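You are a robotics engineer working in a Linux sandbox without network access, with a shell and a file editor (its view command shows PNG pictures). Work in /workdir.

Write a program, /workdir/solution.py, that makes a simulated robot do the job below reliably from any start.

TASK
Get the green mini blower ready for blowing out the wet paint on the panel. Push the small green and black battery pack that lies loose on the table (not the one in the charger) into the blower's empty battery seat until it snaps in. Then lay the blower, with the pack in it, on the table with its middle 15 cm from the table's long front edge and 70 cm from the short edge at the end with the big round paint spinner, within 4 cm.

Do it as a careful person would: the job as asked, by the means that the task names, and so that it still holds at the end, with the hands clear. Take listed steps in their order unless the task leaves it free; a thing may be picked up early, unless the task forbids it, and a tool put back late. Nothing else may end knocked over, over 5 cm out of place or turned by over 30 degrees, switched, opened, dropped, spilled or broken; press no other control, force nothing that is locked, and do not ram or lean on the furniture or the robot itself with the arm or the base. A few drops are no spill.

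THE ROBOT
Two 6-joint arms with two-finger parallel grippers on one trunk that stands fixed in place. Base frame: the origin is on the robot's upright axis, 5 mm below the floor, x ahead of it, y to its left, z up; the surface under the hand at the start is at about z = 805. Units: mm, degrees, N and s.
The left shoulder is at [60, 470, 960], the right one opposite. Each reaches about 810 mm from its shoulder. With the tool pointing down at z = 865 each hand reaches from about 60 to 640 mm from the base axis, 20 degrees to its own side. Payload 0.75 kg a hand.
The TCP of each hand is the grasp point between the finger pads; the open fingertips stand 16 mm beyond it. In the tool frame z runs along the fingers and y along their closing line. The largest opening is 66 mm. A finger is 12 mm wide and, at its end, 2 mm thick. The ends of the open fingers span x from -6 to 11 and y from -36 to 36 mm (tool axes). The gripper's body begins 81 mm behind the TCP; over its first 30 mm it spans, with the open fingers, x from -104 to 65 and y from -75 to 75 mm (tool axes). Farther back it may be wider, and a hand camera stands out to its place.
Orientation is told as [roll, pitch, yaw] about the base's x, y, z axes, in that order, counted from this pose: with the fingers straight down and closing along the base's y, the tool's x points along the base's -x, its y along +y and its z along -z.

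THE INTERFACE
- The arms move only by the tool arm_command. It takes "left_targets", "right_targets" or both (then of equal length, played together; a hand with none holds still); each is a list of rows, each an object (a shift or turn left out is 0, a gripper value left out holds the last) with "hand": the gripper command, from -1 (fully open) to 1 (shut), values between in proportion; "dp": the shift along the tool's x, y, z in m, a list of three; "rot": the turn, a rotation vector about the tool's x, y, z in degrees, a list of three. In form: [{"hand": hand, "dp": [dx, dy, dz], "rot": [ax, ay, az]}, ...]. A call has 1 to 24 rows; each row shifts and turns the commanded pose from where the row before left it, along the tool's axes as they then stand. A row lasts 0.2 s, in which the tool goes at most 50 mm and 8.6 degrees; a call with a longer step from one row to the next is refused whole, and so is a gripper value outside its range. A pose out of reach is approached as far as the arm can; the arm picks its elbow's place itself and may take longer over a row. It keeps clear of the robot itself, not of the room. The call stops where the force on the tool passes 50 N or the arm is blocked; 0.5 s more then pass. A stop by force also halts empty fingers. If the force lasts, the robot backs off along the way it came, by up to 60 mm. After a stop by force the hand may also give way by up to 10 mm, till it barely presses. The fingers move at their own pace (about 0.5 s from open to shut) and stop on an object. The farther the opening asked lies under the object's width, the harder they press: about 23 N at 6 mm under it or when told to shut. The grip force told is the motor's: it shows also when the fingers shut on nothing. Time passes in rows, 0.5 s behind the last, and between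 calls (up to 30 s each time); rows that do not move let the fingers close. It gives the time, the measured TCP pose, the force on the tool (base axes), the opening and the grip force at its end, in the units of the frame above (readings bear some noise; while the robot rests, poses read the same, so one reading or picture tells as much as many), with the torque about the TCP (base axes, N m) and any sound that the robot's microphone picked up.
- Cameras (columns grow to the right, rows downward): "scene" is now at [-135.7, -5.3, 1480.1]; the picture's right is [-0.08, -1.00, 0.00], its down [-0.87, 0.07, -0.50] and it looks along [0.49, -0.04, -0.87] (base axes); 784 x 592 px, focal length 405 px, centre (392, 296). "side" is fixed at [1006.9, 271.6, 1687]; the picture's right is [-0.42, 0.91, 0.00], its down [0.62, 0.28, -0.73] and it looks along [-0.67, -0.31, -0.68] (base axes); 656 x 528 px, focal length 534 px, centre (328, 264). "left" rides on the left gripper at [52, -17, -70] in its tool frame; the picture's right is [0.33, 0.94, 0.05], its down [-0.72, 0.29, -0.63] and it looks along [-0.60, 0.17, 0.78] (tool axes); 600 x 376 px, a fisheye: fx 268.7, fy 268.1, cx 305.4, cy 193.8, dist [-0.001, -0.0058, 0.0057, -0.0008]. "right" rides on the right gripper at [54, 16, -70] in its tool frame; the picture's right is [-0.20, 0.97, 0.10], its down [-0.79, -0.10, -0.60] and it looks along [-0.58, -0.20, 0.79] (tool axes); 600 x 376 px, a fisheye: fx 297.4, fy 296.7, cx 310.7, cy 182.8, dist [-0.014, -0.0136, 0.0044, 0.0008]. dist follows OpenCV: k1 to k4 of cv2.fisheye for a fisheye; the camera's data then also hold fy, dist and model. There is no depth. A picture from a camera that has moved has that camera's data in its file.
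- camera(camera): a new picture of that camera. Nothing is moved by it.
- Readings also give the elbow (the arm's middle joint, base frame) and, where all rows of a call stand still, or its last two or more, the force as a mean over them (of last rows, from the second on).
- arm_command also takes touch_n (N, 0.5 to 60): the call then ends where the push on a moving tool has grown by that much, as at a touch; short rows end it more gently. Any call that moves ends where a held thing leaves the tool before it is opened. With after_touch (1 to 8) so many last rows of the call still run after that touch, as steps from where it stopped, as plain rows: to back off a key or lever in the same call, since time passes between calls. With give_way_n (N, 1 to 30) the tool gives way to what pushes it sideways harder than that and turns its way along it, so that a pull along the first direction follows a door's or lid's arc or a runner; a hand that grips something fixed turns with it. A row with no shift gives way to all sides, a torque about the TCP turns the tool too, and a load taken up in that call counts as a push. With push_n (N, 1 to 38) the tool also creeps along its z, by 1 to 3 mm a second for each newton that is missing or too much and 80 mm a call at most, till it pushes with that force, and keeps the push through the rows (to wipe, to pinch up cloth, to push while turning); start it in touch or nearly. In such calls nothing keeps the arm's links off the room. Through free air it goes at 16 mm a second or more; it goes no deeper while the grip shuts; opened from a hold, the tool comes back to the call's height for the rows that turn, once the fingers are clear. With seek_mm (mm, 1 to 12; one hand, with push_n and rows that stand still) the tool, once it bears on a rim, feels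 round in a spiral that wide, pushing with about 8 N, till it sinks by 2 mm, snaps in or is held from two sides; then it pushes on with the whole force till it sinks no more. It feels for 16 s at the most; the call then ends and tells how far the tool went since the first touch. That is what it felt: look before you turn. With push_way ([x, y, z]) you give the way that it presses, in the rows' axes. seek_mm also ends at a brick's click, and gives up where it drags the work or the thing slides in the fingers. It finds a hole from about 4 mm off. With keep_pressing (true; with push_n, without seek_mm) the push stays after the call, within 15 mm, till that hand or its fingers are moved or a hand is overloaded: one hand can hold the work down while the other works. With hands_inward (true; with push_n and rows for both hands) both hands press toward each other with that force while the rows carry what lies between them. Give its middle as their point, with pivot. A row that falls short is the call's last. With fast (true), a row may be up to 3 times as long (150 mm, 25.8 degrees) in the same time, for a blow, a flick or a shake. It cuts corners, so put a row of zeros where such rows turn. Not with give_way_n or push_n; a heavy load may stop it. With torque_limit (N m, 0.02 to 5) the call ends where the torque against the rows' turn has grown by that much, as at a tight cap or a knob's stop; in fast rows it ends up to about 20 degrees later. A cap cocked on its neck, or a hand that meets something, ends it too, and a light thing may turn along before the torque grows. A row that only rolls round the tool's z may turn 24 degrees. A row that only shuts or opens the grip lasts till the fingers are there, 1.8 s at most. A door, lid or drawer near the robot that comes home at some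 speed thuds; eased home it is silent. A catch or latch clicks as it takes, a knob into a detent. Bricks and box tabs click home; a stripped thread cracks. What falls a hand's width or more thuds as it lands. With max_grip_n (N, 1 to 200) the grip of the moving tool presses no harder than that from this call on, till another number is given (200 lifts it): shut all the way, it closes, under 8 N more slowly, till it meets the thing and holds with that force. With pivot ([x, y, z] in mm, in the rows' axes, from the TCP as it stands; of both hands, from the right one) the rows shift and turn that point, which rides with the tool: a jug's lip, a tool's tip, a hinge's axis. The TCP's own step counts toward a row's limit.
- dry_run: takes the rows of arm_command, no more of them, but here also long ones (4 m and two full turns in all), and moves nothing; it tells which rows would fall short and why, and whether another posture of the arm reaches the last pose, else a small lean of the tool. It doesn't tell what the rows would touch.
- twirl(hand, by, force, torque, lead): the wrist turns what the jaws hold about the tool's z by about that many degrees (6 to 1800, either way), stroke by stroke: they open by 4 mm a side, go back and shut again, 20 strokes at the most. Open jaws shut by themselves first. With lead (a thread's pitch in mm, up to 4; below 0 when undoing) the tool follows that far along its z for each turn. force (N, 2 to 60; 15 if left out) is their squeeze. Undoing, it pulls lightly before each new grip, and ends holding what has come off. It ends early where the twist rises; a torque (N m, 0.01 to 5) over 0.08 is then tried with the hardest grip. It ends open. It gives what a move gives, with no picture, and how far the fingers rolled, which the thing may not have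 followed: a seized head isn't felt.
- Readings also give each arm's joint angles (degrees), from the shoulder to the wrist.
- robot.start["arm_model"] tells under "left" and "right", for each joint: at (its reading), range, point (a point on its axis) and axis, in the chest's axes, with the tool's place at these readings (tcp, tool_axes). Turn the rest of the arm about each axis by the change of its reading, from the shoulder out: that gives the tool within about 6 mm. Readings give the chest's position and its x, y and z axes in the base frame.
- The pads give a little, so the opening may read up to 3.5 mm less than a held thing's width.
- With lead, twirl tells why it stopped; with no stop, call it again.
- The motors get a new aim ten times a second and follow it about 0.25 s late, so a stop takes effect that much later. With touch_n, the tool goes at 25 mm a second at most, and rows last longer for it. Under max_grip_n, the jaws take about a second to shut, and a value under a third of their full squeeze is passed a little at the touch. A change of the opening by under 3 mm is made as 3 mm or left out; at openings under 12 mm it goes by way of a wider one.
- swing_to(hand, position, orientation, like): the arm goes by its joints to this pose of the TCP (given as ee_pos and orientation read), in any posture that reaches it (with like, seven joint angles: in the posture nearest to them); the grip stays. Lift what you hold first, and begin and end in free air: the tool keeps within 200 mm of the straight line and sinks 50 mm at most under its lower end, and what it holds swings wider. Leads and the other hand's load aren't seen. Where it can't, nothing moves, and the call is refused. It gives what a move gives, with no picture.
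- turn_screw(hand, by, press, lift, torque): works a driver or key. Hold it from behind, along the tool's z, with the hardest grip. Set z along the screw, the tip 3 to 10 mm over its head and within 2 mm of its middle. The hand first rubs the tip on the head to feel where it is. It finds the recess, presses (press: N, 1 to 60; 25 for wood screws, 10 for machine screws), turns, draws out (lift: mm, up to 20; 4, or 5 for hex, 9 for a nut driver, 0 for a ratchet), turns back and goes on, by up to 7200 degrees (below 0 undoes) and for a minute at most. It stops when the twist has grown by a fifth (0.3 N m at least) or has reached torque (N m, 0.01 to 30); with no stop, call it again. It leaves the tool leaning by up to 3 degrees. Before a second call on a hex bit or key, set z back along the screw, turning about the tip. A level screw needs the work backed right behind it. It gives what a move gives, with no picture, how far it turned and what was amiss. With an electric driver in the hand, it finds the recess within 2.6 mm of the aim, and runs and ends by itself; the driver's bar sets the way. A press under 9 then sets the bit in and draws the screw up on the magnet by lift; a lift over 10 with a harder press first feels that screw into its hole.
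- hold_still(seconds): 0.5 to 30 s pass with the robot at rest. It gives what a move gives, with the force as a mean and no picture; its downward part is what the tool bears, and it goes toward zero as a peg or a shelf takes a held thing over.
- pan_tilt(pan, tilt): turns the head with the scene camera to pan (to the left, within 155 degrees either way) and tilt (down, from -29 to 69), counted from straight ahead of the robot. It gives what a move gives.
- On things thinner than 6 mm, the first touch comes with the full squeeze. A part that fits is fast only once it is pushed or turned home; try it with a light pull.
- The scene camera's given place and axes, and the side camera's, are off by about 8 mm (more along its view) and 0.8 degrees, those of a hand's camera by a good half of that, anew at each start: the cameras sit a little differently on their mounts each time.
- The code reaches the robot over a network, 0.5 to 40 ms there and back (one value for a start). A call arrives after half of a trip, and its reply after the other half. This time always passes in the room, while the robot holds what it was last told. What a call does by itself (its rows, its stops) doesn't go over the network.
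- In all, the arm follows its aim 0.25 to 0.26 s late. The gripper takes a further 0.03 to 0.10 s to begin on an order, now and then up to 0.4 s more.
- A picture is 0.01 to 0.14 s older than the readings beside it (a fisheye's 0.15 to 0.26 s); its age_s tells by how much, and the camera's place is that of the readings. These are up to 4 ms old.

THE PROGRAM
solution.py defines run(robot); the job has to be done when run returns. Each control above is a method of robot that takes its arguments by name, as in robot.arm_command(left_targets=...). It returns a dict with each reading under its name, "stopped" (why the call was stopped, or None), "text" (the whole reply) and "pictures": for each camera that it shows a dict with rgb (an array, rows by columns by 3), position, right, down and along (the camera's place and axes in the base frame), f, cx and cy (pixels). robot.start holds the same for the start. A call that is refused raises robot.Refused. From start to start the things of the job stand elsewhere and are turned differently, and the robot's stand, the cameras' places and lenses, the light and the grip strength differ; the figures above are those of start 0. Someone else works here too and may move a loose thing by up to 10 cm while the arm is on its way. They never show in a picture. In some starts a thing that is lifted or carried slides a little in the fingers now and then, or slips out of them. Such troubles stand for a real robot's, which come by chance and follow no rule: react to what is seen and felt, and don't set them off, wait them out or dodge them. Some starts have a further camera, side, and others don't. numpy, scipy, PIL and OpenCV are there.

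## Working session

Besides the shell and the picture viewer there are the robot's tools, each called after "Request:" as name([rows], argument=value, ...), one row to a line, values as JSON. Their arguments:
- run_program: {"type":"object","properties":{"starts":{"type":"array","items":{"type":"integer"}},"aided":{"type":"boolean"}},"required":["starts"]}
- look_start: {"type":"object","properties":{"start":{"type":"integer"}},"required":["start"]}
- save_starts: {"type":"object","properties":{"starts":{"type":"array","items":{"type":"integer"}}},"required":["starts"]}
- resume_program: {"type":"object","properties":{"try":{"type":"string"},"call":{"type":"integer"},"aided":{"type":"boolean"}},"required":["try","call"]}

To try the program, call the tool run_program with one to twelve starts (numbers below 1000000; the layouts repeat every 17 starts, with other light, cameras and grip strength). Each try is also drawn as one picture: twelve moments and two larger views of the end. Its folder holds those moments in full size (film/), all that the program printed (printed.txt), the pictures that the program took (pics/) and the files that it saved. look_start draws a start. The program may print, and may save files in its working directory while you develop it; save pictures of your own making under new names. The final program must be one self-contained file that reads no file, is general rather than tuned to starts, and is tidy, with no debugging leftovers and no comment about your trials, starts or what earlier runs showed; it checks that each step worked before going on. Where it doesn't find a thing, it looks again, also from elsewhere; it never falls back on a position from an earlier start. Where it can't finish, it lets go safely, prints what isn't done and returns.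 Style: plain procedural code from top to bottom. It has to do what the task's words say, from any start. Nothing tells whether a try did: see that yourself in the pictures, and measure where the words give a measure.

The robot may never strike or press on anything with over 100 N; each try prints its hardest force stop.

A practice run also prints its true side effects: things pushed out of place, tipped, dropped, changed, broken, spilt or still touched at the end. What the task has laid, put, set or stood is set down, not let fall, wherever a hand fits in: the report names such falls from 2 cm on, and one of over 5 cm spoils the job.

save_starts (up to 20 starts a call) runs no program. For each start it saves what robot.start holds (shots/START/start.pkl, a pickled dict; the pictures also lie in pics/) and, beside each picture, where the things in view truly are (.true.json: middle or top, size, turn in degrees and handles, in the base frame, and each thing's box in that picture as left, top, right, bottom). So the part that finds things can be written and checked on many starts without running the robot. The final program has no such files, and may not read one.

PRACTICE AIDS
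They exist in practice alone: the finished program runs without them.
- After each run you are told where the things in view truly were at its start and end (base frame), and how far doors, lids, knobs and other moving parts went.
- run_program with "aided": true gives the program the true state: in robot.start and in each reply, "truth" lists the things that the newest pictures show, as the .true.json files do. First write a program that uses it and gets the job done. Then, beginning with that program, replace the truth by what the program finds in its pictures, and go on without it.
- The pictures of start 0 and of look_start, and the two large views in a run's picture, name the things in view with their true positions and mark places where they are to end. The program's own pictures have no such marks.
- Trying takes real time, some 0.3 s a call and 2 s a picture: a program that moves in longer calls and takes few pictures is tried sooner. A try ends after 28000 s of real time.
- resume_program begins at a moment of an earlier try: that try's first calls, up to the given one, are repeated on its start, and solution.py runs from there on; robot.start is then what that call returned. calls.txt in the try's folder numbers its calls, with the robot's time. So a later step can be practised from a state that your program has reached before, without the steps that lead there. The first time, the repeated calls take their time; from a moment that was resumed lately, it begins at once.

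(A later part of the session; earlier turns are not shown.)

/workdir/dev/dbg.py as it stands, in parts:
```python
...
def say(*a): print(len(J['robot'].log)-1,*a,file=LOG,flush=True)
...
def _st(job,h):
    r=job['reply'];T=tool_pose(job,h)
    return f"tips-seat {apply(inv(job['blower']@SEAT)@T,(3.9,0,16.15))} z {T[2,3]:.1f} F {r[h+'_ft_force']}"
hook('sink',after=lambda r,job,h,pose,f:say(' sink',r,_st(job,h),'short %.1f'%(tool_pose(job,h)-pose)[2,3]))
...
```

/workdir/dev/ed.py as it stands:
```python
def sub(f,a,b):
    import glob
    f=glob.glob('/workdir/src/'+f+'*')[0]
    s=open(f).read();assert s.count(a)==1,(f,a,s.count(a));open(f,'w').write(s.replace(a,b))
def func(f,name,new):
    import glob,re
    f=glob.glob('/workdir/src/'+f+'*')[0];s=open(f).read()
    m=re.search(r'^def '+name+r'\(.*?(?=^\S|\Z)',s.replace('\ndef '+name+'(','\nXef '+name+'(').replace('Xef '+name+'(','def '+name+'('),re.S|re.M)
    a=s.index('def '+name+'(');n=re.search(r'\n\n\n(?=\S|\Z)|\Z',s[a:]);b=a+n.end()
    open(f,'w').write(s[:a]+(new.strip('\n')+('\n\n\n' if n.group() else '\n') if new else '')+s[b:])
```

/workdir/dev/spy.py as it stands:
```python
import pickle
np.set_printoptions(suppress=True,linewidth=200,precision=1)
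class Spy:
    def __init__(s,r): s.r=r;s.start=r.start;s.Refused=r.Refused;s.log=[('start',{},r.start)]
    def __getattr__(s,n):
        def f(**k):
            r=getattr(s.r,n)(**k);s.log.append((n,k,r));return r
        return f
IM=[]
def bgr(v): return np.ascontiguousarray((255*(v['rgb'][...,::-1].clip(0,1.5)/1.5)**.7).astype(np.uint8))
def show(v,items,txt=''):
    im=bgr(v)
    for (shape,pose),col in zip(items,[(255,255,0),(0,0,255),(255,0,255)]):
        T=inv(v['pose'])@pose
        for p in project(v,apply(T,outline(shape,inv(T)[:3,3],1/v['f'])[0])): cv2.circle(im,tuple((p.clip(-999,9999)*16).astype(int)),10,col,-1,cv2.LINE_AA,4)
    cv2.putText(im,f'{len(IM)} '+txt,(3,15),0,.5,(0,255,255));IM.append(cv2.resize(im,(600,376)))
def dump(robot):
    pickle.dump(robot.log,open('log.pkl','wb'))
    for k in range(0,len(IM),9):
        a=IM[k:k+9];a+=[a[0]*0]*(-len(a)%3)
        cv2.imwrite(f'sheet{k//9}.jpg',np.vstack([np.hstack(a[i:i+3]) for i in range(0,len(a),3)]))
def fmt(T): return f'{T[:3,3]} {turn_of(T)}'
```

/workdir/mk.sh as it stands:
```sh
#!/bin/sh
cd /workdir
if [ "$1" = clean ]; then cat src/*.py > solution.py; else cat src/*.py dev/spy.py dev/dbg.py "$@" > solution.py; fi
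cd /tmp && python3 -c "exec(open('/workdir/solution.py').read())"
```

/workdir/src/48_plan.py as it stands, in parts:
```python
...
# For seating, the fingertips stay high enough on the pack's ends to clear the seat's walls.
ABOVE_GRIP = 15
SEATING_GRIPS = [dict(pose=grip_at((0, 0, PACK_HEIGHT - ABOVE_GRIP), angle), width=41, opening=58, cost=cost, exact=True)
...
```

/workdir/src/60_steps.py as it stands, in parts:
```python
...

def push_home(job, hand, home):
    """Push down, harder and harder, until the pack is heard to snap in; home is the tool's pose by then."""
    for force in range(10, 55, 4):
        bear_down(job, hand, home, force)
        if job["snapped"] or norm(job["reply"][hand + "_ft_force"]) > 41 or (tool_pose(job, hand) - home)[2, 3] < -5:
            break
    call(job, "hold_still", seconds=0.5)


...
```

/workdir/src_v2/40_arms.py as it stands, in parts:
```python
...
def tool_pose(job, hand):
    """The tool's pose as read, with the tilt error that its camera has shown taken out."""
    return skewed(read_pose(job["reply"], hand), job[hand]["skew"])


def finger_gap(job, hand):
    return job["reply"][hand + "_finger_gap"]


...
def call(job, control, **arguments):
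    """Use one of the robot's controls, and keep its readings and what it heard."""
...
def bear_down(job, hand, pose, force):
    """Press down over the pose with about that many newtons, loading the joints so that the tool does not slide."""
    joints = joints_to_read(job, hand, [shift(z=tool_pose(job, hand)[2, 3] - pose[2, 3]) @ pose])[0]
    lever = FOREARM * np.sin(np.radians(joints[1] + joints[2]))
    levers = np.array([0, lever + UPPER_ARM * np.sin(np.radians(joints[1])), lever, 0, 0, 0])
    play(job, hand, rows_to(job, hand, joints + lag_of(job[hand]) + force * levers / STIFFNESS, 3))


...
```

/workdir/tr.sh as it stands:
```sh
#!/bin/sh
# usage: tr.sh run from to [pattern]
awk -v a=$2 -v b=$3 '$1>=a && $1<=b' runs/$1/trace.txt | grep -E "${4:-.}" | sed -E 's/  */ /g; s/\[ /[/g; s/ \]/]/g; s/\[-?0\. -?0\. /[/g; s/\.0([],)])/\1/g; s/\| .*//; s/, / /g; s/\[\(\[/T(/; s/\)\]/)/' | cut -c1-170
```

```bash
cd /workdir && cp -r src src_v3 && python3 - <<'E'
exec(open('dev/ed.py').read())
func('60','push_home','''
def push_home(job, hand, home, lowest):
    """Push down over the tool's home pose, harder and harder, till the pack snaps in or the tool is that low."""
    for force in range(10, 55, 3):
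        bear_down(job, hand, home, force)
        if job["snapped"] or norm(job["reply"][hand + "_ft_force"]) > 41 or tool_pose(job, hand)[2, 3] < lowest:
            break
    call(job, "hold_still", seconds=0.5)
''')
sub('60','''    push_home(job, hand, home)
    if not job["snapped"]:''','''    push_home(job, hand, home, tool_pose(job, hand)[2, 3] - 3.5)
    if not job["snapped"]:''')
sub('60','''        push_home(job, hand, home)
        job["snapped"] =''','''        push_home(job, hand, home, home[2, 3] - 5)
        job["snapped"] =''')
sub('48','ABOVE_GRIP = 15','ABOVE_GRIP = 13')
E
./mk.sh; for r in runs/016_* runs/021_*; do grep -h -B1 -A1 'HEARD snap' $r/trace.txt | sed -E 's/  */ /g; s/\[ /[/g' | awk '{printf "%s | ", $0} END{print ""}' | sed -E 's/tips-seat//g; s/z [0-9.]+ //g' | cut -c1-170; done
```

```text
120 bear 26  [-0.9 0.7 35.2] F [5.5, 1.5, 21.9] | 121 HEARD snap | 121 bear 30  [-4.2 0.2 27.6] F [5.2, 2.6, 20.4] | 
125 bear 38  [-0.4 -1.6 34.2] F [8.6, 6.3, 31.1] | 126 HEARD snap | 126 bear 42  [-3.8 -2.6 26.9] F [4.0, 2.3, 24.2] | 
207 bear 26  [0.6 -0.3 32.4] F [3.7, 3.7, 23.8] | 208 HEARD snap | 208 bear 30  [-0.3 -1.7 26.5] F [-10.3, -8.1, 18.5] | 


127 bear 34  [1.6 0.6 34.9] F [7.2, 10.3, 26.1] | 128 HEARD snap | 128 bear 38  [-1.9 1.4 26.9] F [7.8, 11.3, 25.7] | 

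167 bear 22  [2. -1.3 36.1] F [8.3, 5.9, 20.6] | 168 HEARD snap | 168 bear 26  [-2.5 -1.7 29. ] F [0.4, -0.4, 15.9] | 
312 bear 10  [1.2 0.5 29.3] F [-0.6, -0.5, 10.3] | 313 HEARD snap | 313 bear 14  [0.5 0.4 28.3] F [5.1, 4.1, 14.0] | 

123 bear 26  [-1.2 -1.1 34.4] F [6.4, 8.9, 23.9] | 124 HEARD snap | 124 bear 30  [-2.8 -2.3 27.3] F [3.6, 6.1, 20.1] | 
246 bear 26  [-0.6 0.2 36.6] F [-0.8, -2.5, 21.7] | 247 HEARD snap | 247 bear 30  [-3.7 -1.8 28.8] F [3.5, 4.7, 24.4] | 

122 bear 42  [0.8 -0. 34.2] F [8.0, 6.7, 32.3] | 123 HEARD snap | 123 bear 46  [-3.6 -2.3 27.4] F [3.4, 2.9, 28.1] | 
123 bear 26  [1.5 -0.4 33.3] F [5.8, 4.9, 23.0] | 124 HEARD snap | 124 bear 30  [-1.2 -1.4 26.6] F [0.2, 0.8, 17.9] | 
124 bear 22  [-0.4 -0.4 32.3] F [6.2, 3.4, 15.7] | 125 HEARD snap | 125 bear 26  [-2.7 -0.3 28.1] F [3.2, 2.8, 18.6] | 
116 bear 34  [1.1 0.4 35.6] F [9.0, 12.1, 28.6] | 117 HEARD snap | 117 bear 38  [-1.5 -1.6 27.6] F [9.4, 9.7, 24.9] | 
223 bear 18  [-0.4 0.2 36.7] F [-10.6, -9.3, 13.8] | 224 HEARD snap | 224 bear 22  [-1.2 -2. 29.5] F [-3.4, -1.1, 14.3] | 
120 bear 22  [1.5 -0.6 35.1] F [1.5, 1.1, 18.5] | 121 HEARD snap | 121 bear 26  [-1. -2.1 27.7] F [8.6, 8.7, 19.0] | 
127 bear 30  [2. 0.3 34.3] F [8.5, 5.2, 24.6] | 128 HEARD snap | 128 bear 34  [-1.6 -1. 26.9] F [10.2, 7.4, 23.9] | 
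135 bear 30  [-0.9 -1.2 37.9] F [2.6, 2.6, 23.3] | 136 HEARD snap | 136 bear 34  [-3.8 -2.4 30.4] F [7.1, 6.0, 21.7] | 
165 bear 26  [1.7 0.3 35.5] F [-5.9, -8.3, 18.8] | 166 HEARD snap | 166 bear 30  [0. -0.4 28.1] F [-0.4, -2.1, 21.1] | 
```

Request:
run_program(starts=[19], aided=true)

```text
start 19: the program ran to its end; ended at 507 s after 319 calls; force stops 0; side effects: none; picture: runs/023_start19/film.png
truly, at the start (base frame, mm): mini blower middle [282.0, 44.0, 837.0], turned -134.0 degrees; pouring table front top [325.0, -62.0, 807.0], turned -89.0 degrees; blower impeller middle [306.0, 63.0, 862.0], turned to -0.0 degrees (shut 0.0, open 360.0); blower switch middle [332.0, 32.0, 861.0], turned to 8.0 degrees (shut 8.0, open -8.0); battery pack middle [338.0, -256.0, 828.0], turned -107.0 degrees; crimson paint pot middle [563.0, -389.0, 831.0], turned -29.0 degrees; crimson paint lid middle [563.0, -389.0, 812.0], turned -29.0 degrees
truly, at the end (base frame, mm): mini blower middle [343.0, 161.0, 837.0], turned -2.0 degrees; pouring table front top [325.0, -62.0, 807.0], turned -89.0 degrees; blower switch middle [318.0, 206.0, 861.0], turned to 8.0 degrees (shut 8.0, open -8.0); blower impeller middle [312.0, 167.0, 862.0], turned to -0.0 degrees (shut 0.0, open 360.0)
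truly, parts that move: blower impeller turns from 0 (shut) to 360 (open) degrees: -0 at the start, -0 to -0 on the way, -0 at the end; blower switch turns from 8 (shut) to -8 (open) degrees: 8 at the start, 8 to 8 on the way, 8 at the end
Setback: the blower is no longer where it was
Setback: stopped in row 15 (right hand): the held thing left the tool; the commanded pose is now the measured one
Setback: the pack has slid too far down to be pushed in
The pack is snapped in and the blower lies on its place.
```

```bash
cd /workdir && ./tr.sh 023_start19 0 400 'TAKE|SETB|HEARD|seat|hold|sink|bear|search|press|let_go|straigh' | cut -c1-150
```

```text
19 search blower head 0.90 [309.4 63.2 805.] [-134.4] T(282 44 837] -134 0) 
21 search blower hand 0.91 [303.8 60.8 805.4] [1.3 -0.1 -140.3] T(282 44 837] -134 0) 
21 seat votes -5/5 None TRUE mid [215. 288. -8.] tilt 0
25 search pack head 0.90 [341.5 -256.8 805.2] [72.5] T(338 -256 828] -107 0) 
27 search blower hand 0.34 [304.6 -19.7 802.3] [0.5 -0.2 -145.4] T(282 44 837] -134 0) 
27 search pack hand 0.97 [341.6 -267.9 798.6] [0.3 -4.1 -105.2] T(338 -256 828] -107 0) 
27 TAKE blower left width 35 lean 10 roll 0 cost 5.2 [301.5 60. 805.2] [-140.3] -> [315.6 -10.7 805.2] [20.6]
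32 !! SETBACK track the blower is no longer where it was
39 search blower head 0.90 [314.2 -5.4 805.2] [-132.1] T(288 -26 837] -132 0) 
42 search blower hand 0.95 [309.3 -9.9 806.8] [1.2 0. -138.2] T(288 -26 837] -132 0) 
42 seat votes -52/52 None TRUE mid [176. 230. -8.] tilt 0
47 search pack head 0.90 [340.5 -256.2 806.5] [72.8] T(338 -256 828] -107 0) 
49 search blower hand 0.87 [302.5 -7.1 794.9] [0.3 -0.4 -130.6] T(288 -26 837] -132 0) 
49 search pack hand 0.98 [337.2 -260.9 801.3] [-0.3 -0.3 74.8] T(338 -256 828] -107 0) 
49 TAKE blower right width 35 lean 0 roll 0 cost 3.8 [307.4 -10.7 806.5] [-138.2] -> [316.8 -120.7 806.5] [20.6]
62 hold 0.94 slid [0.3 0.3 1.1] [0.1 0.2 -0.4] T(286 -24 849] -139 0)
63 !! SETBACK next_step stopped in row 15 (right hand): the held thing left the tool; the commanded pose is now the measured one
72 search blower head 0.91 [305.5 -29.1 806.5] [-105.] T(292 -58 837] -105 0) 
75 search blower hand 0.92 [300.2 -34.4 807.4] [-0.3 -0. -111.] T(292 -58 837] -105 0) 
75 seat votes 0/0 None TRUE mid [218. 135. -8.] tilt 0
80 search pack head 0.91 [340.5 -255.8 807.5] [-112.4] T(338 -256 828] -107 0) 
82 search blower hand 0.84 [291.9 -33.6 791.7] [-1.9 0.1 -103.5] T(292 -58 837] -105 0) 
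82 search pack hand 0.97 [333.9 -263. 800.8] [-0.4 1.6 74.8] T(338 -256 828] -107 0) 
82 TAKE blower right width 35 lean 0 roll -0 cost 2.8 [300.7 -34. 807.5] [-111.] -> [316.8 -120.7 807.5] [20.6]
95 hold 0.94 slid [0.1 0. 1.] [0.5 0.3 0.3] T(287 -56 853] -113 0)
97 hold 0.91 slid [0.1 0. 1.1] [0.4 0.2 0.2] T(319 -88 853] -65 1)
99 hold 0.93 slid [0.1 0. 1.1] [0.5 0.4 0.2] T(343 -103 852] -17 1)
101 hold 0.88 slid [1.1] [0.5 0.3 0.3] T(348 -108 852] 19 1)
109 sink True tips-seat [9.9 43.6 31.5] z 873.6 F [6.1 7.4 15.2] short 25.9
109 let_go
120 search blower head 0.89 [325.2 -114.6 807.5] [19.4] T(353 -109 837] 19 0) 
122 search blower hand 0.89 [321.6 -116.9 798.7] [-0.3 0.8 20.9] T(353 -109 837] 19 0) 
122 seat votes -26/26 None TRUE mid [-24. -95. -8.] tilt 0
126 search pack head 0.91 [346.7 -259.7 799.] [60.3] T(338 -256 828] -107 0) 
128 search blower hand 0.95 [313.9 -117.5 793.7] [-0.4 1.4 21.2] T(353 -109 837] 19 0) 
128 search pack hand 0.99 [337.5 -260.8 800.4] [-0.9 -0.4 75.2] T(338 -256 828] -107 0) 
130 search blower hand 0.86 [324.4 -113.6 800.9] [0.3 -0.7 21.1] T(353 -109 837] 19 0) 
130 seat votes -54/54 None TRUE mid [-24. -95. -8.] tilt 0
130 TAKE pack right width 41 lean -0 roll -0 cost 1.6 [335.8 -259.8 801.] [-104.8] -> [339.5 -196.2 794.9] [21.2]
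142 hold 0.99 slid [0.3 0.1 -3.3] [-0.9 0.2 0.3] T(337 -254 848] -108 1)
144 hold 0.91 slid [-0.1 0.3 -3.8] [-1. -0.2 0.3] T(339 -233 840] -61 1)
146 hold 0.85 slid [-0.4 0.5 -4.3] [-1. -0.6 -0.] T(340 -210 838] -15 2)
148 hold 0.80 slid [-0.6 1.6 4.4] [-2.4 -0.7 0.2] T(340 -194 828] 18 0)
148 !! SETBACK put_pack_in the pack has slid too far down to be pushed in
150 sink True tips-seat [-1.4 -36.4 32.7] z 857.1 F [1.3 0.1 14.1] short 70.0
150 let_go
161 search blower head 0.87 [329.6 -115.9 800.4] [19.1] T(353 -109 837] 19 0) 
163 search blower hand 0.82 [323.9 -115.4 799.3] [-0.1 -0.6 20.3] T(353 -109 837] 19 0) 
163 seat votes 0/0 None TRUE mid [-2. -37. -8.] tilt 0
167 search pack head 0.90 [346.8 -195.7 799.6] [14.6] 
169 search blower hand 0.83 [319.2 -115.7 798.4] [0.4 0.6 20.7] T(353 -109 837] 19 0) 
169 search pack hand 0.99 [340.1 -196.8 799.4] [0.2 -1.2 -159.9] T(340 -194 828] 18 0) 
171 search blower hand 0.91 [324.5 -115. 800.2] [-0.5 -0.4 20.1] T(353 -109 837] 19 0) 
171 search pack hand 0.84 [342.5 -193.3 801.8] [-0.6 -0.2 -160.5] T(340 -194 828] 18 0) 
173 search blower hand 0.85 [323.7 -113.6 800.6] [0.8 -0.5 20.2] T(353 -109 837] 19 0) 
173 seat votes -8/8 None TRUE mid [-2. -37. -8.] tilt 0
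173 TAKE pack right width 41 lean 0 roll 0 cost 0.0 [343.5 -192.8 801.6] [19.4] -> [344.7 -194.6 801.2] [20.1]
187 hold 0.93 slid [0.1 -0.3 -0.5] [-0.2 0.9 -0.] T(339 -194 847] 17 1)
189 hold 0.93 slid [0. -0.3 -0.4] [-0.2 0.8 -0.] T(341 -195 843] 18 1)
191 hold 0.87 slid [0. -0.3 -0.5] [-0.2 0.8 -0.] T(342 -197 865] 18 1)
193 hold 0.85 slid [-0.3 0.4 -2.4] [-0.4 -0.4 -0.4] T(329 -166 865] 18 1)
193 pack-seat [-4. -8.6 32.] [-0.2 1.3 -0.6]
195 hold 0.98 slid [0.1 0.3 -2.] [-0. 0.1 -0.2] T(331 -160 861] 19 1)
195 pack-seat [0.5 -2.9 27.] [0.2 -0.4 0.1]
197 hold 0.98 slid [0.2 0.2 -1.8] [-0. 1.3 0.2] T(330 -160 863] 19 1)
197 pack-seat [-0. -2.9 28.2] [-0.2 -1.4 -0.3]
199 hold 0.96 slid [0.2 0.4 -2.2] [-0.1 1.1 0.2] T(329 -158 864] 19 1)
199 pack-seat [-0.8 -1. 30.3] [0.1 -0. -0.2]
203 sink False tips-seat [0.8 -1. 47.4] z 875.1 F [-9.2 -11 1.2] short -0.4
205 sink False tips-seat [2. 0.3 45.1] z 872.8 F [0.7 -1.3 7.1] short 2.3
213 sink True tips-seat [5.6 3. 36.8] z 864.6 F [2.2 3.3 21.7] short 13.3
214 bear 10 tips-seat [2.4 1.1 36.5] z 864.2 F [-1 -1 10.8]
215 bear 13 tips-seat [1.9 0.7 36.5] z 864.2 F [0.8 1.5 14.5]
216 bear 16 tips-seat [1.9 0.7 36.4] z 864.1 F [-2.8 -4.4 15]
217 bear 19 tips-seat [1.6 0.4 36.3] z 864.0 F [-2.9 -4.4 17.9]
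218 bear 22 tips-seat [1.3 0.4 36.3] z 864.0 F [-1.6 -4.5 20.6]
219 bear 25 tips-seat [1.3 0.4 36.3] z 864.0 F [6.1 5.5 25.5]
220 bear 28 tips-seat [1. 0.1 36.] z 863.7 F [0.9 0.1 25.2]
221 bear 31 tips-seat [-2.9 -2.6 29.] z 856.7 F [6 4.3 22.1]
224 let_go
235 search blower head 0.80 [329. -118.3 799.8] [18.3] T(353 -111 837] 18 0) 
237 search blower hand 0.86 [320.8 -119.8 799.1] [-0.7 0.4 19.7] T(353 -111 837] 18 0) 
237 seat votes 1127/1395 [0. -2.7 10.5] [-13. 0. 0.] TRUE mid [-0. 1. 8.] tilt 9
237 press_on_top
252 sink True tips-seat [1.2 0.9 52.6] z 880.6 F [-0.5 -0.2 13] short 18.9
253 bear 10 tips-seat [0.2 -0.2 51.8] z 879.8 F [-3.7 -3.4 10.8]
254 bear 13 tips-seat [0.2 -0.4 51.7] z 879.7 F [-1.1 -1.1 14.4]
255 bear 16 tips-seat [0.2 -1.1 51.5] z 879.5 F [0.1 -2.1 18.4]
256 bear 19 tips-seat [0.3 -2.4 51.3] z 879.3 F [0.5 -1.1 18.8]
257 bear 22 tips-seat [0.3 -2.7 51.2] z 879.2 F [2.2 -0.7 21.5]
258 bear 25 tips-seat [-0.2 -2.9 50.4] z 878.3 F [3.2 0.4 23.1]
259 bear 28 tips-seat [-0.2 -3.1 50.] z 877.9 F [3.7 1.4 27]
260 bear 31 tips-seat [-0.3 -3.2 49.9] z 877.8 F [6.3 2.9 28.8]
261 HEARD snap
261 bear 34 tips-seat [-3.2 -4.6 42.7] z 870.6 F [5.9 4.2 26.3]
272 search blower head 0.83 [325.7 -118.5 799.9] [18.5] T(349 -112 837] 18 0) 
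274 search blower hand 0.88 [316. -119.8 799.6] [-0.6 0.8 19.8] T(349 -112 837] 18 0) 
274 seat votes 625/627 [0.] [4. 0. 0.] TRUE mid [0.] tilt 0
274 TAKE blower right width 49 lean 30 roll -0 cost 5.7 [325.7 -118.5 799.9] [18.5] -> [321.2 172.4 800.2] [0.6]
287 hold 0.55 0.55 0.40 0.37 slid [2.1 1.8 0.3] [0.8 -0.6 0.1] T(350 -110 855] 16 1)
289 hold 0.54 0.54 0.40 0.37 slid [2.1 1.8 0.3] [0.8 -0.6 0.1] T(349 -43 850] 11 0)
291 hold 0.44 0.70 slid [-0.1 4.3 14.] [-0.2] T(347 22 837] 7 0)
293 hold 0.68 slid [-0.1 4.3 14.1] [0.1 0. -0.3] T(343 91 847] 3 2)
295 hold 0.70 slid [-0.1 4.2 14.1] [0. 0.1 -0.3] T(340 159 847] -1 2)
302 sink True tips-seat [1.2 5.4 11.6] z 844.4 F [5.7 12.2 9.5] short 25.6
302 let_go
314 search blower head 0.84 [318.8 168.6 800.2] [-1.5] T(343 161 837] -2 0) 
316 search blower hand 0.87 [314.8 165. 805.7] [-0.8 1.4 -8.2] T(343 161 837] -2 0) 
316 seat votes 423/423 [0.] [4. 0. 0.] TRUE mid [0.] tilt 0
```

```bash
cd /workdir && cat > dev/weak.py <<'E'
_pil=push_in_and_let_go
def push_in_and_let_go(job,hand,home):
    if not J.get('weakened'):
        call(job,'arm_command',**{hand+'_targets':[{'hand':1},{},{}]},max_grip_n=9)
        say('weak gap',finger_gap(job,hand),job['reply'][hand+'_grip_force'])
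    try: _pil(job,hand,home)
    finally:
        J['weakened']=1
        call(job,'arm_command',**{hand+'_targets':[{}]},max_grip_n=200)
E
./mk.sh dev/weak.py
```

```text
(no output)
```

Request:
run_program(starts=[34,35,37,38,39,40,41,42], aided=true)

```text
start 34: the program ran to its end; ended at 323 s after 226 calls; force stops 0; side effects: none; picture: runs/024_start34/film.png
truly, at the start (base frame, mm): mini blower middle [357.0, -77.0, 835.0], turned 133.0 degrees; pouring table front top [369.0, -52.0, 805.0], turned -86.0 degrees; battery pack middle [403.0, -230.0, 826.0], turned -60.0 degrees; blower switch middle [344.0, -126.0, 859.0], turned to 8.0 degrees (shut 8.0, open -8.0); blower impeller middle [375.0, -102.0, 860.0], turned to -0.0 degrees (shut 0.0, open 360.0); crimson paint pot middle [627.0, -363.0, 829.0], turned -26.0 degrees; crimson paint lid middle [627.0, -363.0, 810.0], turned -26.0 degrees; white paint cup middle [621.0, -519.0, 855.0], turned -86.0 degrees; thin white paint pot middle [724.0, -354.0, 830.0], turned 44.0 degrees; thin white paint lid middle [724.0, -354.0, 810.0], turned 44.0 degrees; bottle cap middle [569.0, 365.0, 982.0], turned -114.0 degrees; mixing cup middle [744.0, -452.0, 847.0], turned -103.0 degrees; magenta paint pot middle [787.0, -335.0, 831.0], turned -152.0 degrees; magenta paint lid middle [787.0, -335.0, 810.0], turned -152.0 degrees
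truly, at the end (base frame, mm): mini blower middle [378.0, 176.0, 835.0], turned -5.0 degrees; pouring table front top [369.0, -52.0, 805.0], turned -86.0 degrees; blower switch middle [355.0, 221.0, 859.0], turned to 8.0 degrees (shut 8.0, open -8.0); bottle cap middle [569.0, 365.0, 982.0], turned -114.0 degrees
truly, parts that move: blower switch turns from 8 (shut) to -8 (open) degrees: 8 at the start, 8 to 8 on the way, 8 at the end; blower impeller turns from 0 (shut) to 360 (open) degrees: -0 at the start, -0 to -0 on the way, -0 at the end
The pack is snapped in and the blower lies on its place.

start 35: the program ran to its end; ended at 375 s after 253 calls; force stops 0; side effects: none; picture: runs/024_start35/film.png
truly, at the start (base frame, mm): mini blower middle [534.0, 27.0, 837.0], turned -43.0 degrees; pouring table front top [497.0, -52.0, 806.0], turned -95.0 degrees; blower impeller middle [514.0, 51.0, 862.0], turned to -0.0 degrees (shut 0.0, open 360.0); blower switch middle [544.0, 77.0, 861.0], turned to 8.0 degrees (shut 8.0, open -8.0); battery pack middle [506.0, -223.0, 827.0], turned -82.0 degrees; bottle cap middle [633.0, 294.0, 989.0], turned 59.0 degrees; washing-up liquid bottle middle [633.0, 294.0, 900.0], turned 59.0 degrees
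truly, at the end (base frame, mm): mini blower middle [541.0, 169.0, 837.0], turned -31.0 degrees; pouring table front top [497.0, -52.0, 806.0], turned -95.0 degrees
truly, parts that move: blower impeller turns from 0 (shut) to 360 (open) degrees: -0 at the start, -0 to -0 on the way, -0 at the end; blower switch turns from 8 (shut) to -8 (open) degrees: 8 at the start, 8 to 8 on the way, 8 at the end; spinner speed dial turns from 0 (shut) to 180 (open) degrees: 0 at the start, 0 to 0 on the way, 0 at the end
The pack is snapped in and the blower lies on its place.

start 37: the program ran to its end; ended at 339 s after 219 calls; force stops 0; side effects: none; picture: runs/024_start37/film.png
truly, at the start (base frame, mm): mini blower middle [396.0, 56.0, 822.0], turned -172.0 degrees; pouring table front top [425.0, 7.0, 792.0], turned -84.0 degrees; blower switch middle [429.0, 17.0, 846.0], turned to 8.0 degrees (shut 8.0, open -8.0); blower impeller middle [427.0, 57.0, 847.0], turned to -0.0 degrees (shut 0.0, open 360.0); battery pack middle [466.0, -174.0, 813.0], turned -68.0 degrees; bottle cap middle [572.0, 448.0, 969.0], turned -105.0 degrees; pouring medium bottle middle [572.0, 448.0, 883.0], turned -105.0 degrees
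truly, at the end (base frame, mm): mini blower middle [433.0, 229.0, 822.0], turned 96.0 degrees; pouring table front top [425.0, 7.0, 792.0], turned -84.0 degrees; bottle cap middle [572.0, 448.0, 969.0], turned -105.0 degrees
truly, parts that move: blower switch turns from 8 (shut) to -8 (open) degrees: 8 at the start, 8 to 8 on the way, 8 at the end; blower impeller turns from 0 (shut) to 360 (open) degrees: -0 at the start, -0 to -0 on the way, 0 at the end; spinner speed dial turns from 0 (shut) to 180 (open) degrees: 0 at the start, 0 to 0 on the way, 0 at the end
Setback: the blower has been moved
The pack is snapped in and the blower lies on its place.

start 38: the program ran to its end; ended at 378 s after 249 calls; force stops 0; side effects: none; picture: runs/024_start38/film.png
truly, at the start (base frame, mm): mini blower middle [347.0, -42.0, 837.0], turned 99.0 degrees; pouring table front top [346.0, -101.0, 807.0], turned -90.0 degrees; blower switch middle [308.0, -74.0, 861.0], turned to 8.0 degrees (shut 8.0, open -8.0); blower impeller middle [348.0, -72.0, 862.0], turned to -0.0 degrees (shut 0.0, open 360.0); battery pack middle [364.0, -295.0, 828.0], turned -128.0 degrees; crimson paint pot middle [577.0, -433.0, 831.0], turned -30.0 degrees; crimson paint lid middle [577.0, -433.0, 812.0], turned -30.0 degrees
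truly, at the end (base frame, mm): mini blower middle [375.0, 115.0, 837.0], turned 47.0 degrees; pouring table front top [346.0, -101.0, 807.0], turned -90.0 degrees
truly, parts that move: blower switch turns from 8 (shut) to -8 (open) degrees: 8 at the start, 8 to 8 on the way, 8 at the end; blower impeller turns from 0 (shut) to 360 (open) degrees: -0 at the start, -0 to -0 on the way, -0 at the end
Setback: stopped in row 15 (right hand): the held thing left the tool; the commanded pose is now the measured one
Setback: stopped in row 8 (right hand): the held thing left the tool; the commanded pose is now the measured one
Setback: the pack has slid too far down to be pushed in
The pack is snapped in and the blower lies on its place.

start 39: the program ran to its end; ended at 362 s after 229 calls; force stops 0; side effects: none; picture: runs/024_start39/film.png
truly, at the start (base frame, mm): mini blower middle [357.0, -25.0, 834.0], turned -134.0 degrees; pouring table front top [360.0, -6.0, 803.0], turned -86.0 degrees; blower switch middle [406.0, -36.0, 858.0], turned to 8.0 degrees (shut 8.0, open -8.0); blower impeller middle [381.0, -6.0, 859.0], turned to -0.0 degrees (shut 0.0, open 360.0); battery pack middle [400.0, -180.0, 824.0], turned -58.0 degrees; bottle cap middle [530.0, 416.0, 986.0], turned 140.0 degrees; washing-up liquid bottle middle [530.0, 416.0, 897.0], turned 140.0 degrees; crimson paint pot middle [615.0, -319.0, 827.0], turned -26.0 degrees; crimson paint lid middle [615.0, -319.0, 809.0], turned -26.0 degrees
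truly, at the end (base frame, mm): mini blower middle [371.0, 220.0, 834.0], turned 24.0 degrees; pouring table front top [360.0, -6.0, 803.0], turned -86.0 degrees; bottle cap middle [530.0, 416.0, 986.0], turned 140.0 degrees; blower switch middle [329.0, 249.0, 858.0], turned to 8.0 degrees (shut 8.0, open -8.0); blower impeller middle [341.0, 211.0, 859.0], turned to -0.0 degrees (shut 0.0, open 360.0)
truly, parts that move: blower switch turns from 8 (shut) to -8 (open) degrees: 8 at the start, 8 to 8 on the way, 8 at the end; blower impeller turns from 0 (shut) to 360 (open) degrees: -0 at the start, -0 to -0 on the way, -0 at the end; spinner speed dial turns from 0 (shut) to 180 (open) degrees: 0 at the start, 0 to 0 on the way, 0 at the end
Setback: the blower is no longer where it was
The pack is snapped in and the blower lies on its place.

start 40: the program ran to its end; ended at 316 s after 217 calls; force stops 0; side effects: none; picture: runs/024_start40/film.png
truly, at the start (base frame, mm): mini blower middle [401.0, -40.0, 831.0], turned 132.0 degrees; pouring table front top [378.0, -80.0, 800.0], turned -86.0 degrees; battery pack middle [419.0, -263.0, 821.0], turned -64.0 degrees; blower switch middle [386.0, -89.0, 855.0], turned to 8.0 degrees (shut 8.0, open -8.0); blower impeller middle [418.0, -66.0, 856.0], turned to -0.0 degrees (shut 0.0, open 360.0); bottle cap middle [616.0, 265.0, 978.0], turned 92.0 degrees; crimson paint pot middle [633.0, -395.0, 824.0], turned -26.0 degrees; crimson paint lid middle [633.0, -395.0, 806.0], turned -26.0 degrees; pouring medium bottle middle [616.0, 265.0, 892.0], turned 92.0 degrees
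truly, at the end (base frame, mm): mini blower middle [393.0, 138.0, 831.0], turned -7.0 degrees; pouring table front top [378.0, -80.0, 800.0], turned -86.0 degrees
truly, parts that move: blower switch turns from 8 (shut) to -8 (open) degrees: 8 at the start, 8 to 8 on the way, 8 at the end; blower impeller turns from 0 (shut) to 360 (open) degrees: -0 at the start, -0 to -0 on the way, -0 at the end
The pack is snapped in and the blower lies on its place.

start 41: the program ran to its end; ended at 1724 s after 782 calls; force stops 0; side effects: none; picture: runs/024_start41/film.png
truly, at the start (base frame, mm): mini blower middle [382.0, -12.0, 836.0], turned 83.0 degrees; pouring table front top [378.0, -91.0, 806.0], turned -93.0 degrees; blower switch middle [335.0, -33.0, 860.0], turned to 8.0 degrees (shut 8.0, open -8.0); blower impeller middle [374.0, -42.0, 861.0], turned to -0.0 degrees (shut 0.0, open 360.0); battery pack middle [391.0, -282.0, 827.0], turned -140.0 degrees; bottle cap middle [630.0, 234.0, 988.0], turned -1.0 degrees; washing-up liquid bottle middle [630.0, 234.0, 900.0], turned -1.0 degrees; wet painted panel middle [727.0, -11.0, 823.0], turned -53.0 degrees
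truly, at the end (base frame, mm): mini blower middle [401.0, -133.0, 836.0], turned 27.0 degrees; pouring table front top [378.0, -91.0, 806.0], turned -93.0 degrees
truly, parts that move: blower switch turns from 8 (shut) to -8 (open) degrees: 8 at the start, 8 to 8 on the way, 8 at the end; blower impeller turns from 0 (shut) to 360 (open) degrees: -0 at the start, -0 to -0 on the way, 0 at the end
Setback: stopped in row 5 (right hand): the held thing left the tool; the commanded pose is now the measured one
Setback: the blower is no longer where it was
Setback: the loose pack is not to be seen
Setback: the loose pack is not to be seen
Setback: the loose pack is not to be seen
Setback: the pack has been moved
Setback: the loose pack is not to be seen
Setback: the loose pack is not to be seen
Setback: the loose pack is not to be seen
Setback: the loose pack is not to be seen
Setback: the loose pack is not to be seen
Setback: the pack has been moved
Setback: the loose pack is not to be seen
Setback: the loose pack is not to be seen
Setback: the loose pack is not to be seen
Setback: the loose pack is not to be seen
Setback: the loose pack is not to be seen
Setback: the loose pack is not to be seen
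Setback: the loose pack is not to be seen
Setback: the loose pack is not to be seen
Setback: the loose pack is not to be seen
Setback: the loose pack is not to be seen
Not done: the pack is not snapped in, and the blower has not been laid on its place.

start 42: the program ran to its end; ended at 416 s after 283 calls; force stops 0; side effects: none; picture: runs/024_start42/film.png
truly, at the start (base frame, mm): mini blower middle [438.0, 31.0, 825.0], turned 22.0 degrees; pouring table front top [372.0, -68.0, 794.0], turned -92.0 degrees; blower switch middle [397.0, 62.0, 848.0], turned to 8.0 degrees (shut 8.0, open -8.0); blower impeller middle [408.0, 24.0, 849.0], turned to -0.0 degrees (shut 0.0, open 360.0); battery pack middle [369.0, -253.0, 815.0], turned -99.0 degrees
truly, at the end (base frame, mm): mini blower middle [411.0, 151.0, 825.0], turned -2.0 degrees; pouring table front top [372.0, -68.0, 794.0], turned -92.0 degrees
truly, parts that move: blower switch turns from 8 (shut) to -8 (open) degrees: 8 at the start, 8 to 8 on the way, 8 at the end; blower impeller turns from 0 (shut) to 360 (open) degrees: -0 at the start, -0 to -0 on the way, 0 at the end
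Setback: stopped in row 5 (right hand): the held thing left the tool; the commanded pose is now the measured one
Setback: stopped in row 7 (right hand): the held thing left the tool; the commanded pose is now the measured one
The pack is snapped in and the blower lies on its place.
```

```bash
cd /workdir && ./tr.sh 024_start41 80 290 'TAKE|SETB|HEARD|seat|hold|sink|bear|search|press|let_go|straigh|weak' | cut -c1-150
```

```text
83 search pack head 0.95 [386.9 -281.2 810.4] [-141.4] T(391 -282 827] -140 0) 
85 search blower hand 0.94 [357.6 -108.9 810.2] [-0.9 -1.2 80.2] T(361 -82 836] 81 0) 
85 search pack hand 0.97 [394.3 -281.3 811.2] [-0.2 -0.5 40.6] T(391 -282 827] -140 0) 
85 TAKE blower right width 35 lean 0 roll -0 cost 2.2 [351.8 -112.8 810.4] [80.8] -> [367. -147.3 810.4] [16.4]
97 hold 0.92 slid [0.2 0.4 0.7] [-0. -0.2 -0.2] T(362 -82 852] 81 0)
99 hold 0.92 slid [0.2 0.4 0.7] [-0.1 -0.2 -0.1] T(383 -108 853] 50 0)
101 hold 0.92 slid [0.2 0.4 0.7] [-0.1 -0.3 -0.2] T(399 -141 853] 17 1)
110 sink True tips-seat [8.1 43.8 30.1] z 877.4 F [7.8 5.5 18.5] short 24.8
110 let_go
121 search blower head 0.90 [364.4 -145.6 810.4] [17.2] T(398 -141 836] 17 0) 
123 search blower hand 0.93 [370. -144.1 809.9] [1.2 -0.6 16.6] T(398 -141 836] 17 0) 
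123 seat votes -4/4 None TRUE mid [-10. -94. -8.] tilt 0
127 search pack head 0.96 [388. -281.7 808.8] [-141.2] T(391 -282 827] -140 0) 
129 search blower hand 0.94 [373. -142.9 810.8] [0.4 -1.1 16.3] T(398 -141 836] 17 0) 
129 search pack hand 0.97 [391.8 -281.5 810.9] [-0.1 0.2 40.2] T(391 -282 827] -140 0) 
131 search blower hand 0.93 [367.4 -148.2 808.3] [-0.4 0.7 16.4] T(398 -141 836] 17 0) 
131 seat votes -1/1 None TRUE mid [-10. -94. -8.] tilt 0
131 TAKE pack right width 41 lean -0 roll -0 cost 1.5 [392.2 -281.2 811.] [-139.8] -> [386.4 -226. 809.8] [16.3]
146 hold 0.97 slid [-0. -0.4 -0.5] [-0.5 -0.1 0.3] T(391 -282 847] -138 0)
148 hold 0.93 slid [-0. -0.5 -0.3] [-0.4 -0.1 0.3] T(389 -266 842] -90 0)
150 hold 0.99 slid [-0.1 -0.5 -0.4] [-0.4 -0.3 0.3] T(389 -252 842] -54 1)
152 hold 0.97 slid [0.1 -0.3 -0.7] [-0.5 0.4 0.5] T(387 -237 841] -19 1)
154 hold 0.97 slid [-0. -0.6 0.2] [-0.4 -0.1 0.3] T(384 -224 841] 18 1)
156 hold 0.98 slid [0.1 -0.5 -0.2] [-0.5 0.5 0.5] T(386 -225 871] 17 1)
158 hold 0.91 slid [0.1 -0.6 0.1] [-0.2 -0. 0.3] T(377 -194 868] 17 1)
158 pack-seat [2.3 -5.1 35.7] [-0.1 -0.1 0.5]
160 hold 0.95 slid [0. -0.4 -0.3] [-0.2 -0.1 0.3] T(373 -192 860] 17 1)
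160 pack-seat [-1.1 -1.9 28.8] [-0.2 -0.1 -0.1]
164 sink False tips-seat [-1. -1.7 49.3] z 879.0 F [-5 -4.1 3.8] short -0.4
166 sink False tips-seat [-0.4 -0.9 47.8] z 877.5 F [-5.6 -6.6 8.1] short 3.1
173 sink True tips-seat [0.6 -0.3 39.5] z 869.2 F [1.4 -0.4 21.7] short 14.0
174 weak gap 41.3 11.8
175 bear 10 tips-seat [0.5 -0.3 39.4] z 869.1 F [-2.7 -1.7 12.5]
176 bear 13 tips-seat [0.4 -0.3 39.4] z 869.1 F [-0.5 -0.9 13.9]
177 bear 16 tips-seat [0.4 -0.3 39.4] z 869.1 F [-0.1 0.3 15.4]
178 bear 19 tips-seat [0.3 -0.5 39.4] z 869.1 F [-4.9 -3.5 13.8]
179 bear 22 tips-seat [0.3 -0.5 39.4] z 869.1 F [4.4 3.4 19.9]
180 bear 25 tips-seat [-0. -2.2 37.8] z 867.5 F [-2.4 -3.4 17.7]
181 bear 28 tips-seat [-0. -2.8 36.7] z 866.4 F [6.9 3.3 24.9]
182 bear 31 tips-seat [-1.1 -7. 28.4] z 858.1 F [4.6 -2.5 16.4]
185 let_go
197 search blower head 0.82 [366.1 -146.7 808.5] [18.7] T(399 -141 836] 18 0) 
199 search blower hand 0.90 [371.8 -149.4 808.1] [-0.9 -0.9 17.7] T(399 -141 836] 18 0) 
199 seat votes 12/468 None TRUE mid [-0. -2. 8.] tilt 9
203 search pack head 0.55 [358.8 -202.8 828.6] [0. 88. -0.] 
205 search blower hand 0.88 [369.8 -147.3 808.4] [-0.1 0.3 17.9] T(399 -141 836] 18 0) 
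205 search pack hand 0.26 [398.9 -175.8 848.2] [145.2 106.3 0.1] T(375 -192 843] 17 9) 
207 search blower hand 0.91 [369.7 -145.1 810.4] [0.2 -0.4 18.1] T(399 -141 836] 18 0) 
207 search pack hand 0.21 [378.3 -223.4 828.4] [-94.8 45.4 98.1] T(375 -192 843] 17 9) 
210 search blower hand 0.81 [365.6 -154.6 802.2] [-1.4 1.3 17.2] T(399 -141 836] 18 0) 
210 search pack hand 0.76 [384.4 -197.1 810.7] [0.4 0. -160.7] T(375 -192 843] 17 9) 
213 search blower hand 0.86 [368.7 -146.2 806.] [0.6 -0.7 18.4] T(399 -141 836] 18 0) 
213 search pack hand 0.43 [362. -200. 809.] [0.2 0. 15.6] T(375 -192 843] 17 9) 
215 search blower hand 0.87 [370.4 -146. 809.3] [0.5 -0.2 17.9] T(399 -141 836] 18 0) 
215 search pack hand 0.00 None T(375 -192 843] 17 9) 
218 search blower hand 0.87 [362.8 -153.9 805.7] [-0.9 1.5 17.9] T(399 -141 836] 18 0) 
218 search pack hand 0.89 [374.7 -203.1 816.7] [2. 0.3 -158.8] T(375 -192 843] 17 9) 
220 search blower hand 0.81 [367. -154. 804.7] [-0.5 -0.3 17.1] T(399 -141 836] 18 0) 
220 search pack hand 0.91 [376.4 -201.9 816.8] [1.2 0.6 -163.9] T(375 -192 843] 17 9) 
220 !! SETBACK next_step the loose pack is not to be seen
224 search blower head 0.82 [365.9 -146.6 808.8] [18.7] T(399 -141 836] 18 0) 
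226 search blower hand 0.91 [372. -142.4 811.] [1.5 -1.4 18.1] T(399 -141 836] 18 0) 
226 seat votes -4/6 None TRUE mid [-0. -2. 8.] tilt 9
230 search pack head 0.55 [373.7 -201.7 809.8] [172.8] 
232 search blower hand 0.90 [370.3 -146.3 809.4] [0.1 -0.1 17.7] T(399 -141 836] 18 0) 
232 search pack hand 0.00 None T(375 -192 843] 17 9) 
234 search blower hand 0.90 [367.9 -145.7 809.8] [0.1 0. 18.1] T(399 -141 836] 18 0) 
234 search pack hand 0.28 [360.1 -199.5 809.5] [158.8] T(375 -192 843] 17 9) 
237 search blower hand 0.84 [366.6 -153.1 804.3] [-1.4 0.8 17.2] T(399 -141 836] 18 0) 
237 search pack hand 0.50 [609.6 -401.4 809.5] [-0.5 -0.2 -3.7] T(375 -192 843] 17 9) 
240 search blower hand 0.86 [367.8 -146.1 806.3] [0.7 -0.3 18.3] T(399 -141 836] 18 0) 
240 search pack hand 0.44 [363.1 -199.4 809.8] [0.2 0. 16.8] T(375 -192 843] 17 9) 
242 search blower hand 0.88 [369.9 -146.2 808.9] [0.7 -0.1 18.] T(399 -141 836] 18 0) 
242 search pack hand 0.00 None T(375 -192 843] 17 9) 
245 search blower hand 0.89 [363.1 -155.2 805.3] [-1.3 1.3 17.8] T(399 -141 836] 18 0) 
245 search pack hand 0.79 [383.4 -206.6 818.2] [87.4 11.9 12.3] T(375 -192 843] 17 9) 
247 search blower hand 0.81 [367.2 -154. 804.5] [-0.5 -0.2 17.1] T(399 -141 836] 18 0) 
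247 search pack hand 0.90 [376.8 -202.1 816.6] [0.3 -0.6 15.8] T(375 -192 843] 17 9) 
247 !! SETBACK next_step the loose pack is not to be seen
251 search blower head 0.81 [365.3 -146.5 809.8] [18.9] T(399 -141 836] 18 0) 
254 search blower hand 0.92 [371.5 -141.7 811.] [1.7 -1.5 18.2] T(399 -141 836] 18 0) 
254 seat votes -7/111 None TRUE mid [-0. -2. 8.] tilt 9
259 search pack head 0.56 [353.1 -201.9 829.7] [0.4 88. -0.4] 
261 search blower hand 0.87 [368.7 -149.1 807.] [-0.4 0.6 17.7] T(399 -141 836] 18 0) 
261 search pack hand 0.33 [423.3 -154.3 830.4] [96.1 44. -99.6] T(375 -192 843] 17 9) 
263 search blower hand 0.92 [370. -144.5 810.6] [0.5 -0.6 18.] T(399 -141 836] 18 0) 
263 search pack hand 0.00 None T(375 -192 843] 17 9) 
266 search blower hand 0.83 [366. -154.6 802.9] [-1.3 1. 17.1] T(399 -141 836] 18 0) 
266 search pack hand 0.84 [383.5 -197.6 812.] [0.4 0.2 -161.2] T(375 -192 843] 17 9) 
269 search blower hand 0.86 [368.1 -146.2 806.2] [0.6 -0.4 18.3] T(399 -141 836] 18 0) 
269 search pack hand 0.43 [319.2 -218.8 829.6] [-20.4 86.3 21.1] T(375 -192 843] 17 9) 
271 search blower hand 0.88 [370.4 -145.9 809.4] [0.4 -0.2 17.9] T(399 -141 836] 18 0) 
271 search pack hand 0.00 None T(375 -192 843] 17 9) 
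274 search blower hand 0.86 [363. -153.8 805.7] [-0.9 1.3 18.] T(399 -141 836] 18 0) 
274 search pack hand 0.91 [374.3 -202.6 817.3] [1.7 0.4 -159.1] T(375 -192 843] 17 9) 
276 search blower hand 0.80 [367.3 -154.1 804.4] [-0.7 -0.2 17.1] T(399 -141 836] 18 0) 
276 search pack hand 0.93 [376.8 -201.8 816.4] [0.3 -0.6 15.8] T(375 -192 843] 17 9) 
276 !! SETBACK next_step the loose pack is not to be seen
280 search blower head 0.82 [365.2 -146.5 809.9] [18.8] T(399 -141 836] 18 0) 
282 search blower hand 0.89 [371.7 -143.3 809.9] [1.5 -1.4 17.8] T(399 -141 836] 18 0) 
282 seat votes -6/6 None TRUE mid [-0. -2. 8.] tilt 9
286 search pack head 0.56 [353.9 -202.7 828.1] [0.4 88. -0.4] 
288 search blower hand 0.88 [369.2 -148.4 807.5] [-0.4 0.4 17.7] T(399 -141 836] 18 0) 
288 search pack hand 0.35 [423.4 -154.4 827.8] [96.7 43.1 -100.2] T(375 -192 843] 17 9) 
290 search blower hand 0.91 [369.7 -144.1 810.7] [0.6 -0.6 18.] T(399 -141 836] 18 0) 
290 search pack hand 0.00 None T(375 -192 843] 17 9) 
```

```bash
cd /workdir && for s in 34 35 37 38 39 40 42; do echo == $s; ./tr.sh 024_start$s 0 400 'SETB|HEARD| seat|press|straigh|weak' | awk '/weak/{p=1} p' | cut -c1-150; done
```

```text
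== 34
117 weak gap 41.4 9.5
141 seat votes 843/1175 [0. -2.7 10.5] [-13. 0. 0.] TRUE mid [-0. 3. 8.] tilt 9
141 press_on_top
165 HEARD snap
178 seat votes 472/572 [0.] [0.] TRUE mid [0.] tilt 0
223 seat votes 380/504 [0.] [0.] TRUE mid [-0. -1. 0.] tilt 0
== 35
119 weak gap 41.2 11.9
137 seat votes 967/967 [0.] [-8. 0. 0.] TRUE mid [-0. 1. 4.] tilt 12
137 press_on_top
153 HEARD snap
169 seat votes 549/551 [0.] [4. 0. 0.] TRUE mid [-0. -1. -0.] tilt 0
207 seat votes 563/563 [0.] [4. 0. 0.] TRUE mid [0. -1. -0.] tilt 0
249 seat votes 359/359 [0.] [4. 0. 0.] TRUE mid [-0. -2. -0.] tilt 0
== 37
148 weak gap 41.2 11.1
157 HEARD snap
172 seat votes 455/611 [0.] [0.] TRUE mid [-1. 1. 0.] tilt 0
215 seat votes 270/532 [0.] [0.] TRUE mid [-1. 1. 0.] tilt 0
== 38
179 weak gap 41.3 12.1
188 HEARD snap
203 seat votes 650/764 [0.] [0.] TRUE mid [1. -0. 0.] tilt 0
245 seat votes 313/373 [0.] [0.] TRUE mid [0. 1. 0.] tilt 0
== 39
134 weak gap 41.4 11.0
153 seat votes 1002/1006 [0.] [-8. 0. 0.] TRUE mid [2.] tilt 13
153 press_on_top
172 HEARD snap
186 seat votes 752/882 [0.] [-4. 0. 0.] TRUE mid [-1. 0. 0.] tilt 7
225 seat votes 382/382 [0.] [4. 0. 0.] TRUE mid [-1. -2. 0.] tilt 1
== 40
118 weak gap 41.3 10.4
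138 seat votes 687/687 [9.] [0.] TRUE mid [-0. 2. 8.] tilt 7
138 press_on_top
161 HEARD snap
174 seat votes 341/375 [0.] [4. 0. 0.] TRUE mid [-1. 0. -0.] tilt 0
213 seat votes 457/581 [0.] [0.] TRUE mid [-1. 1. -0.] tilt 0
== 42
183 weak gap 41.5 10.4
204 seat votes 711/1017 [0. -2.7 10.5] [-13. 0. 0.] TRUE mid [-0. 1. 8.] tilt 8
204 press_on_top
228 HEARD snap
241 seat votes 112/350 [0.] [4. 0. 0.] TRUE mid [-0. -2. 0.] tilt 7
280 seat votes 158/322 [0.] [4. 0. 0.] TRUE mid [-0. -1. 0.] tilt 7
```

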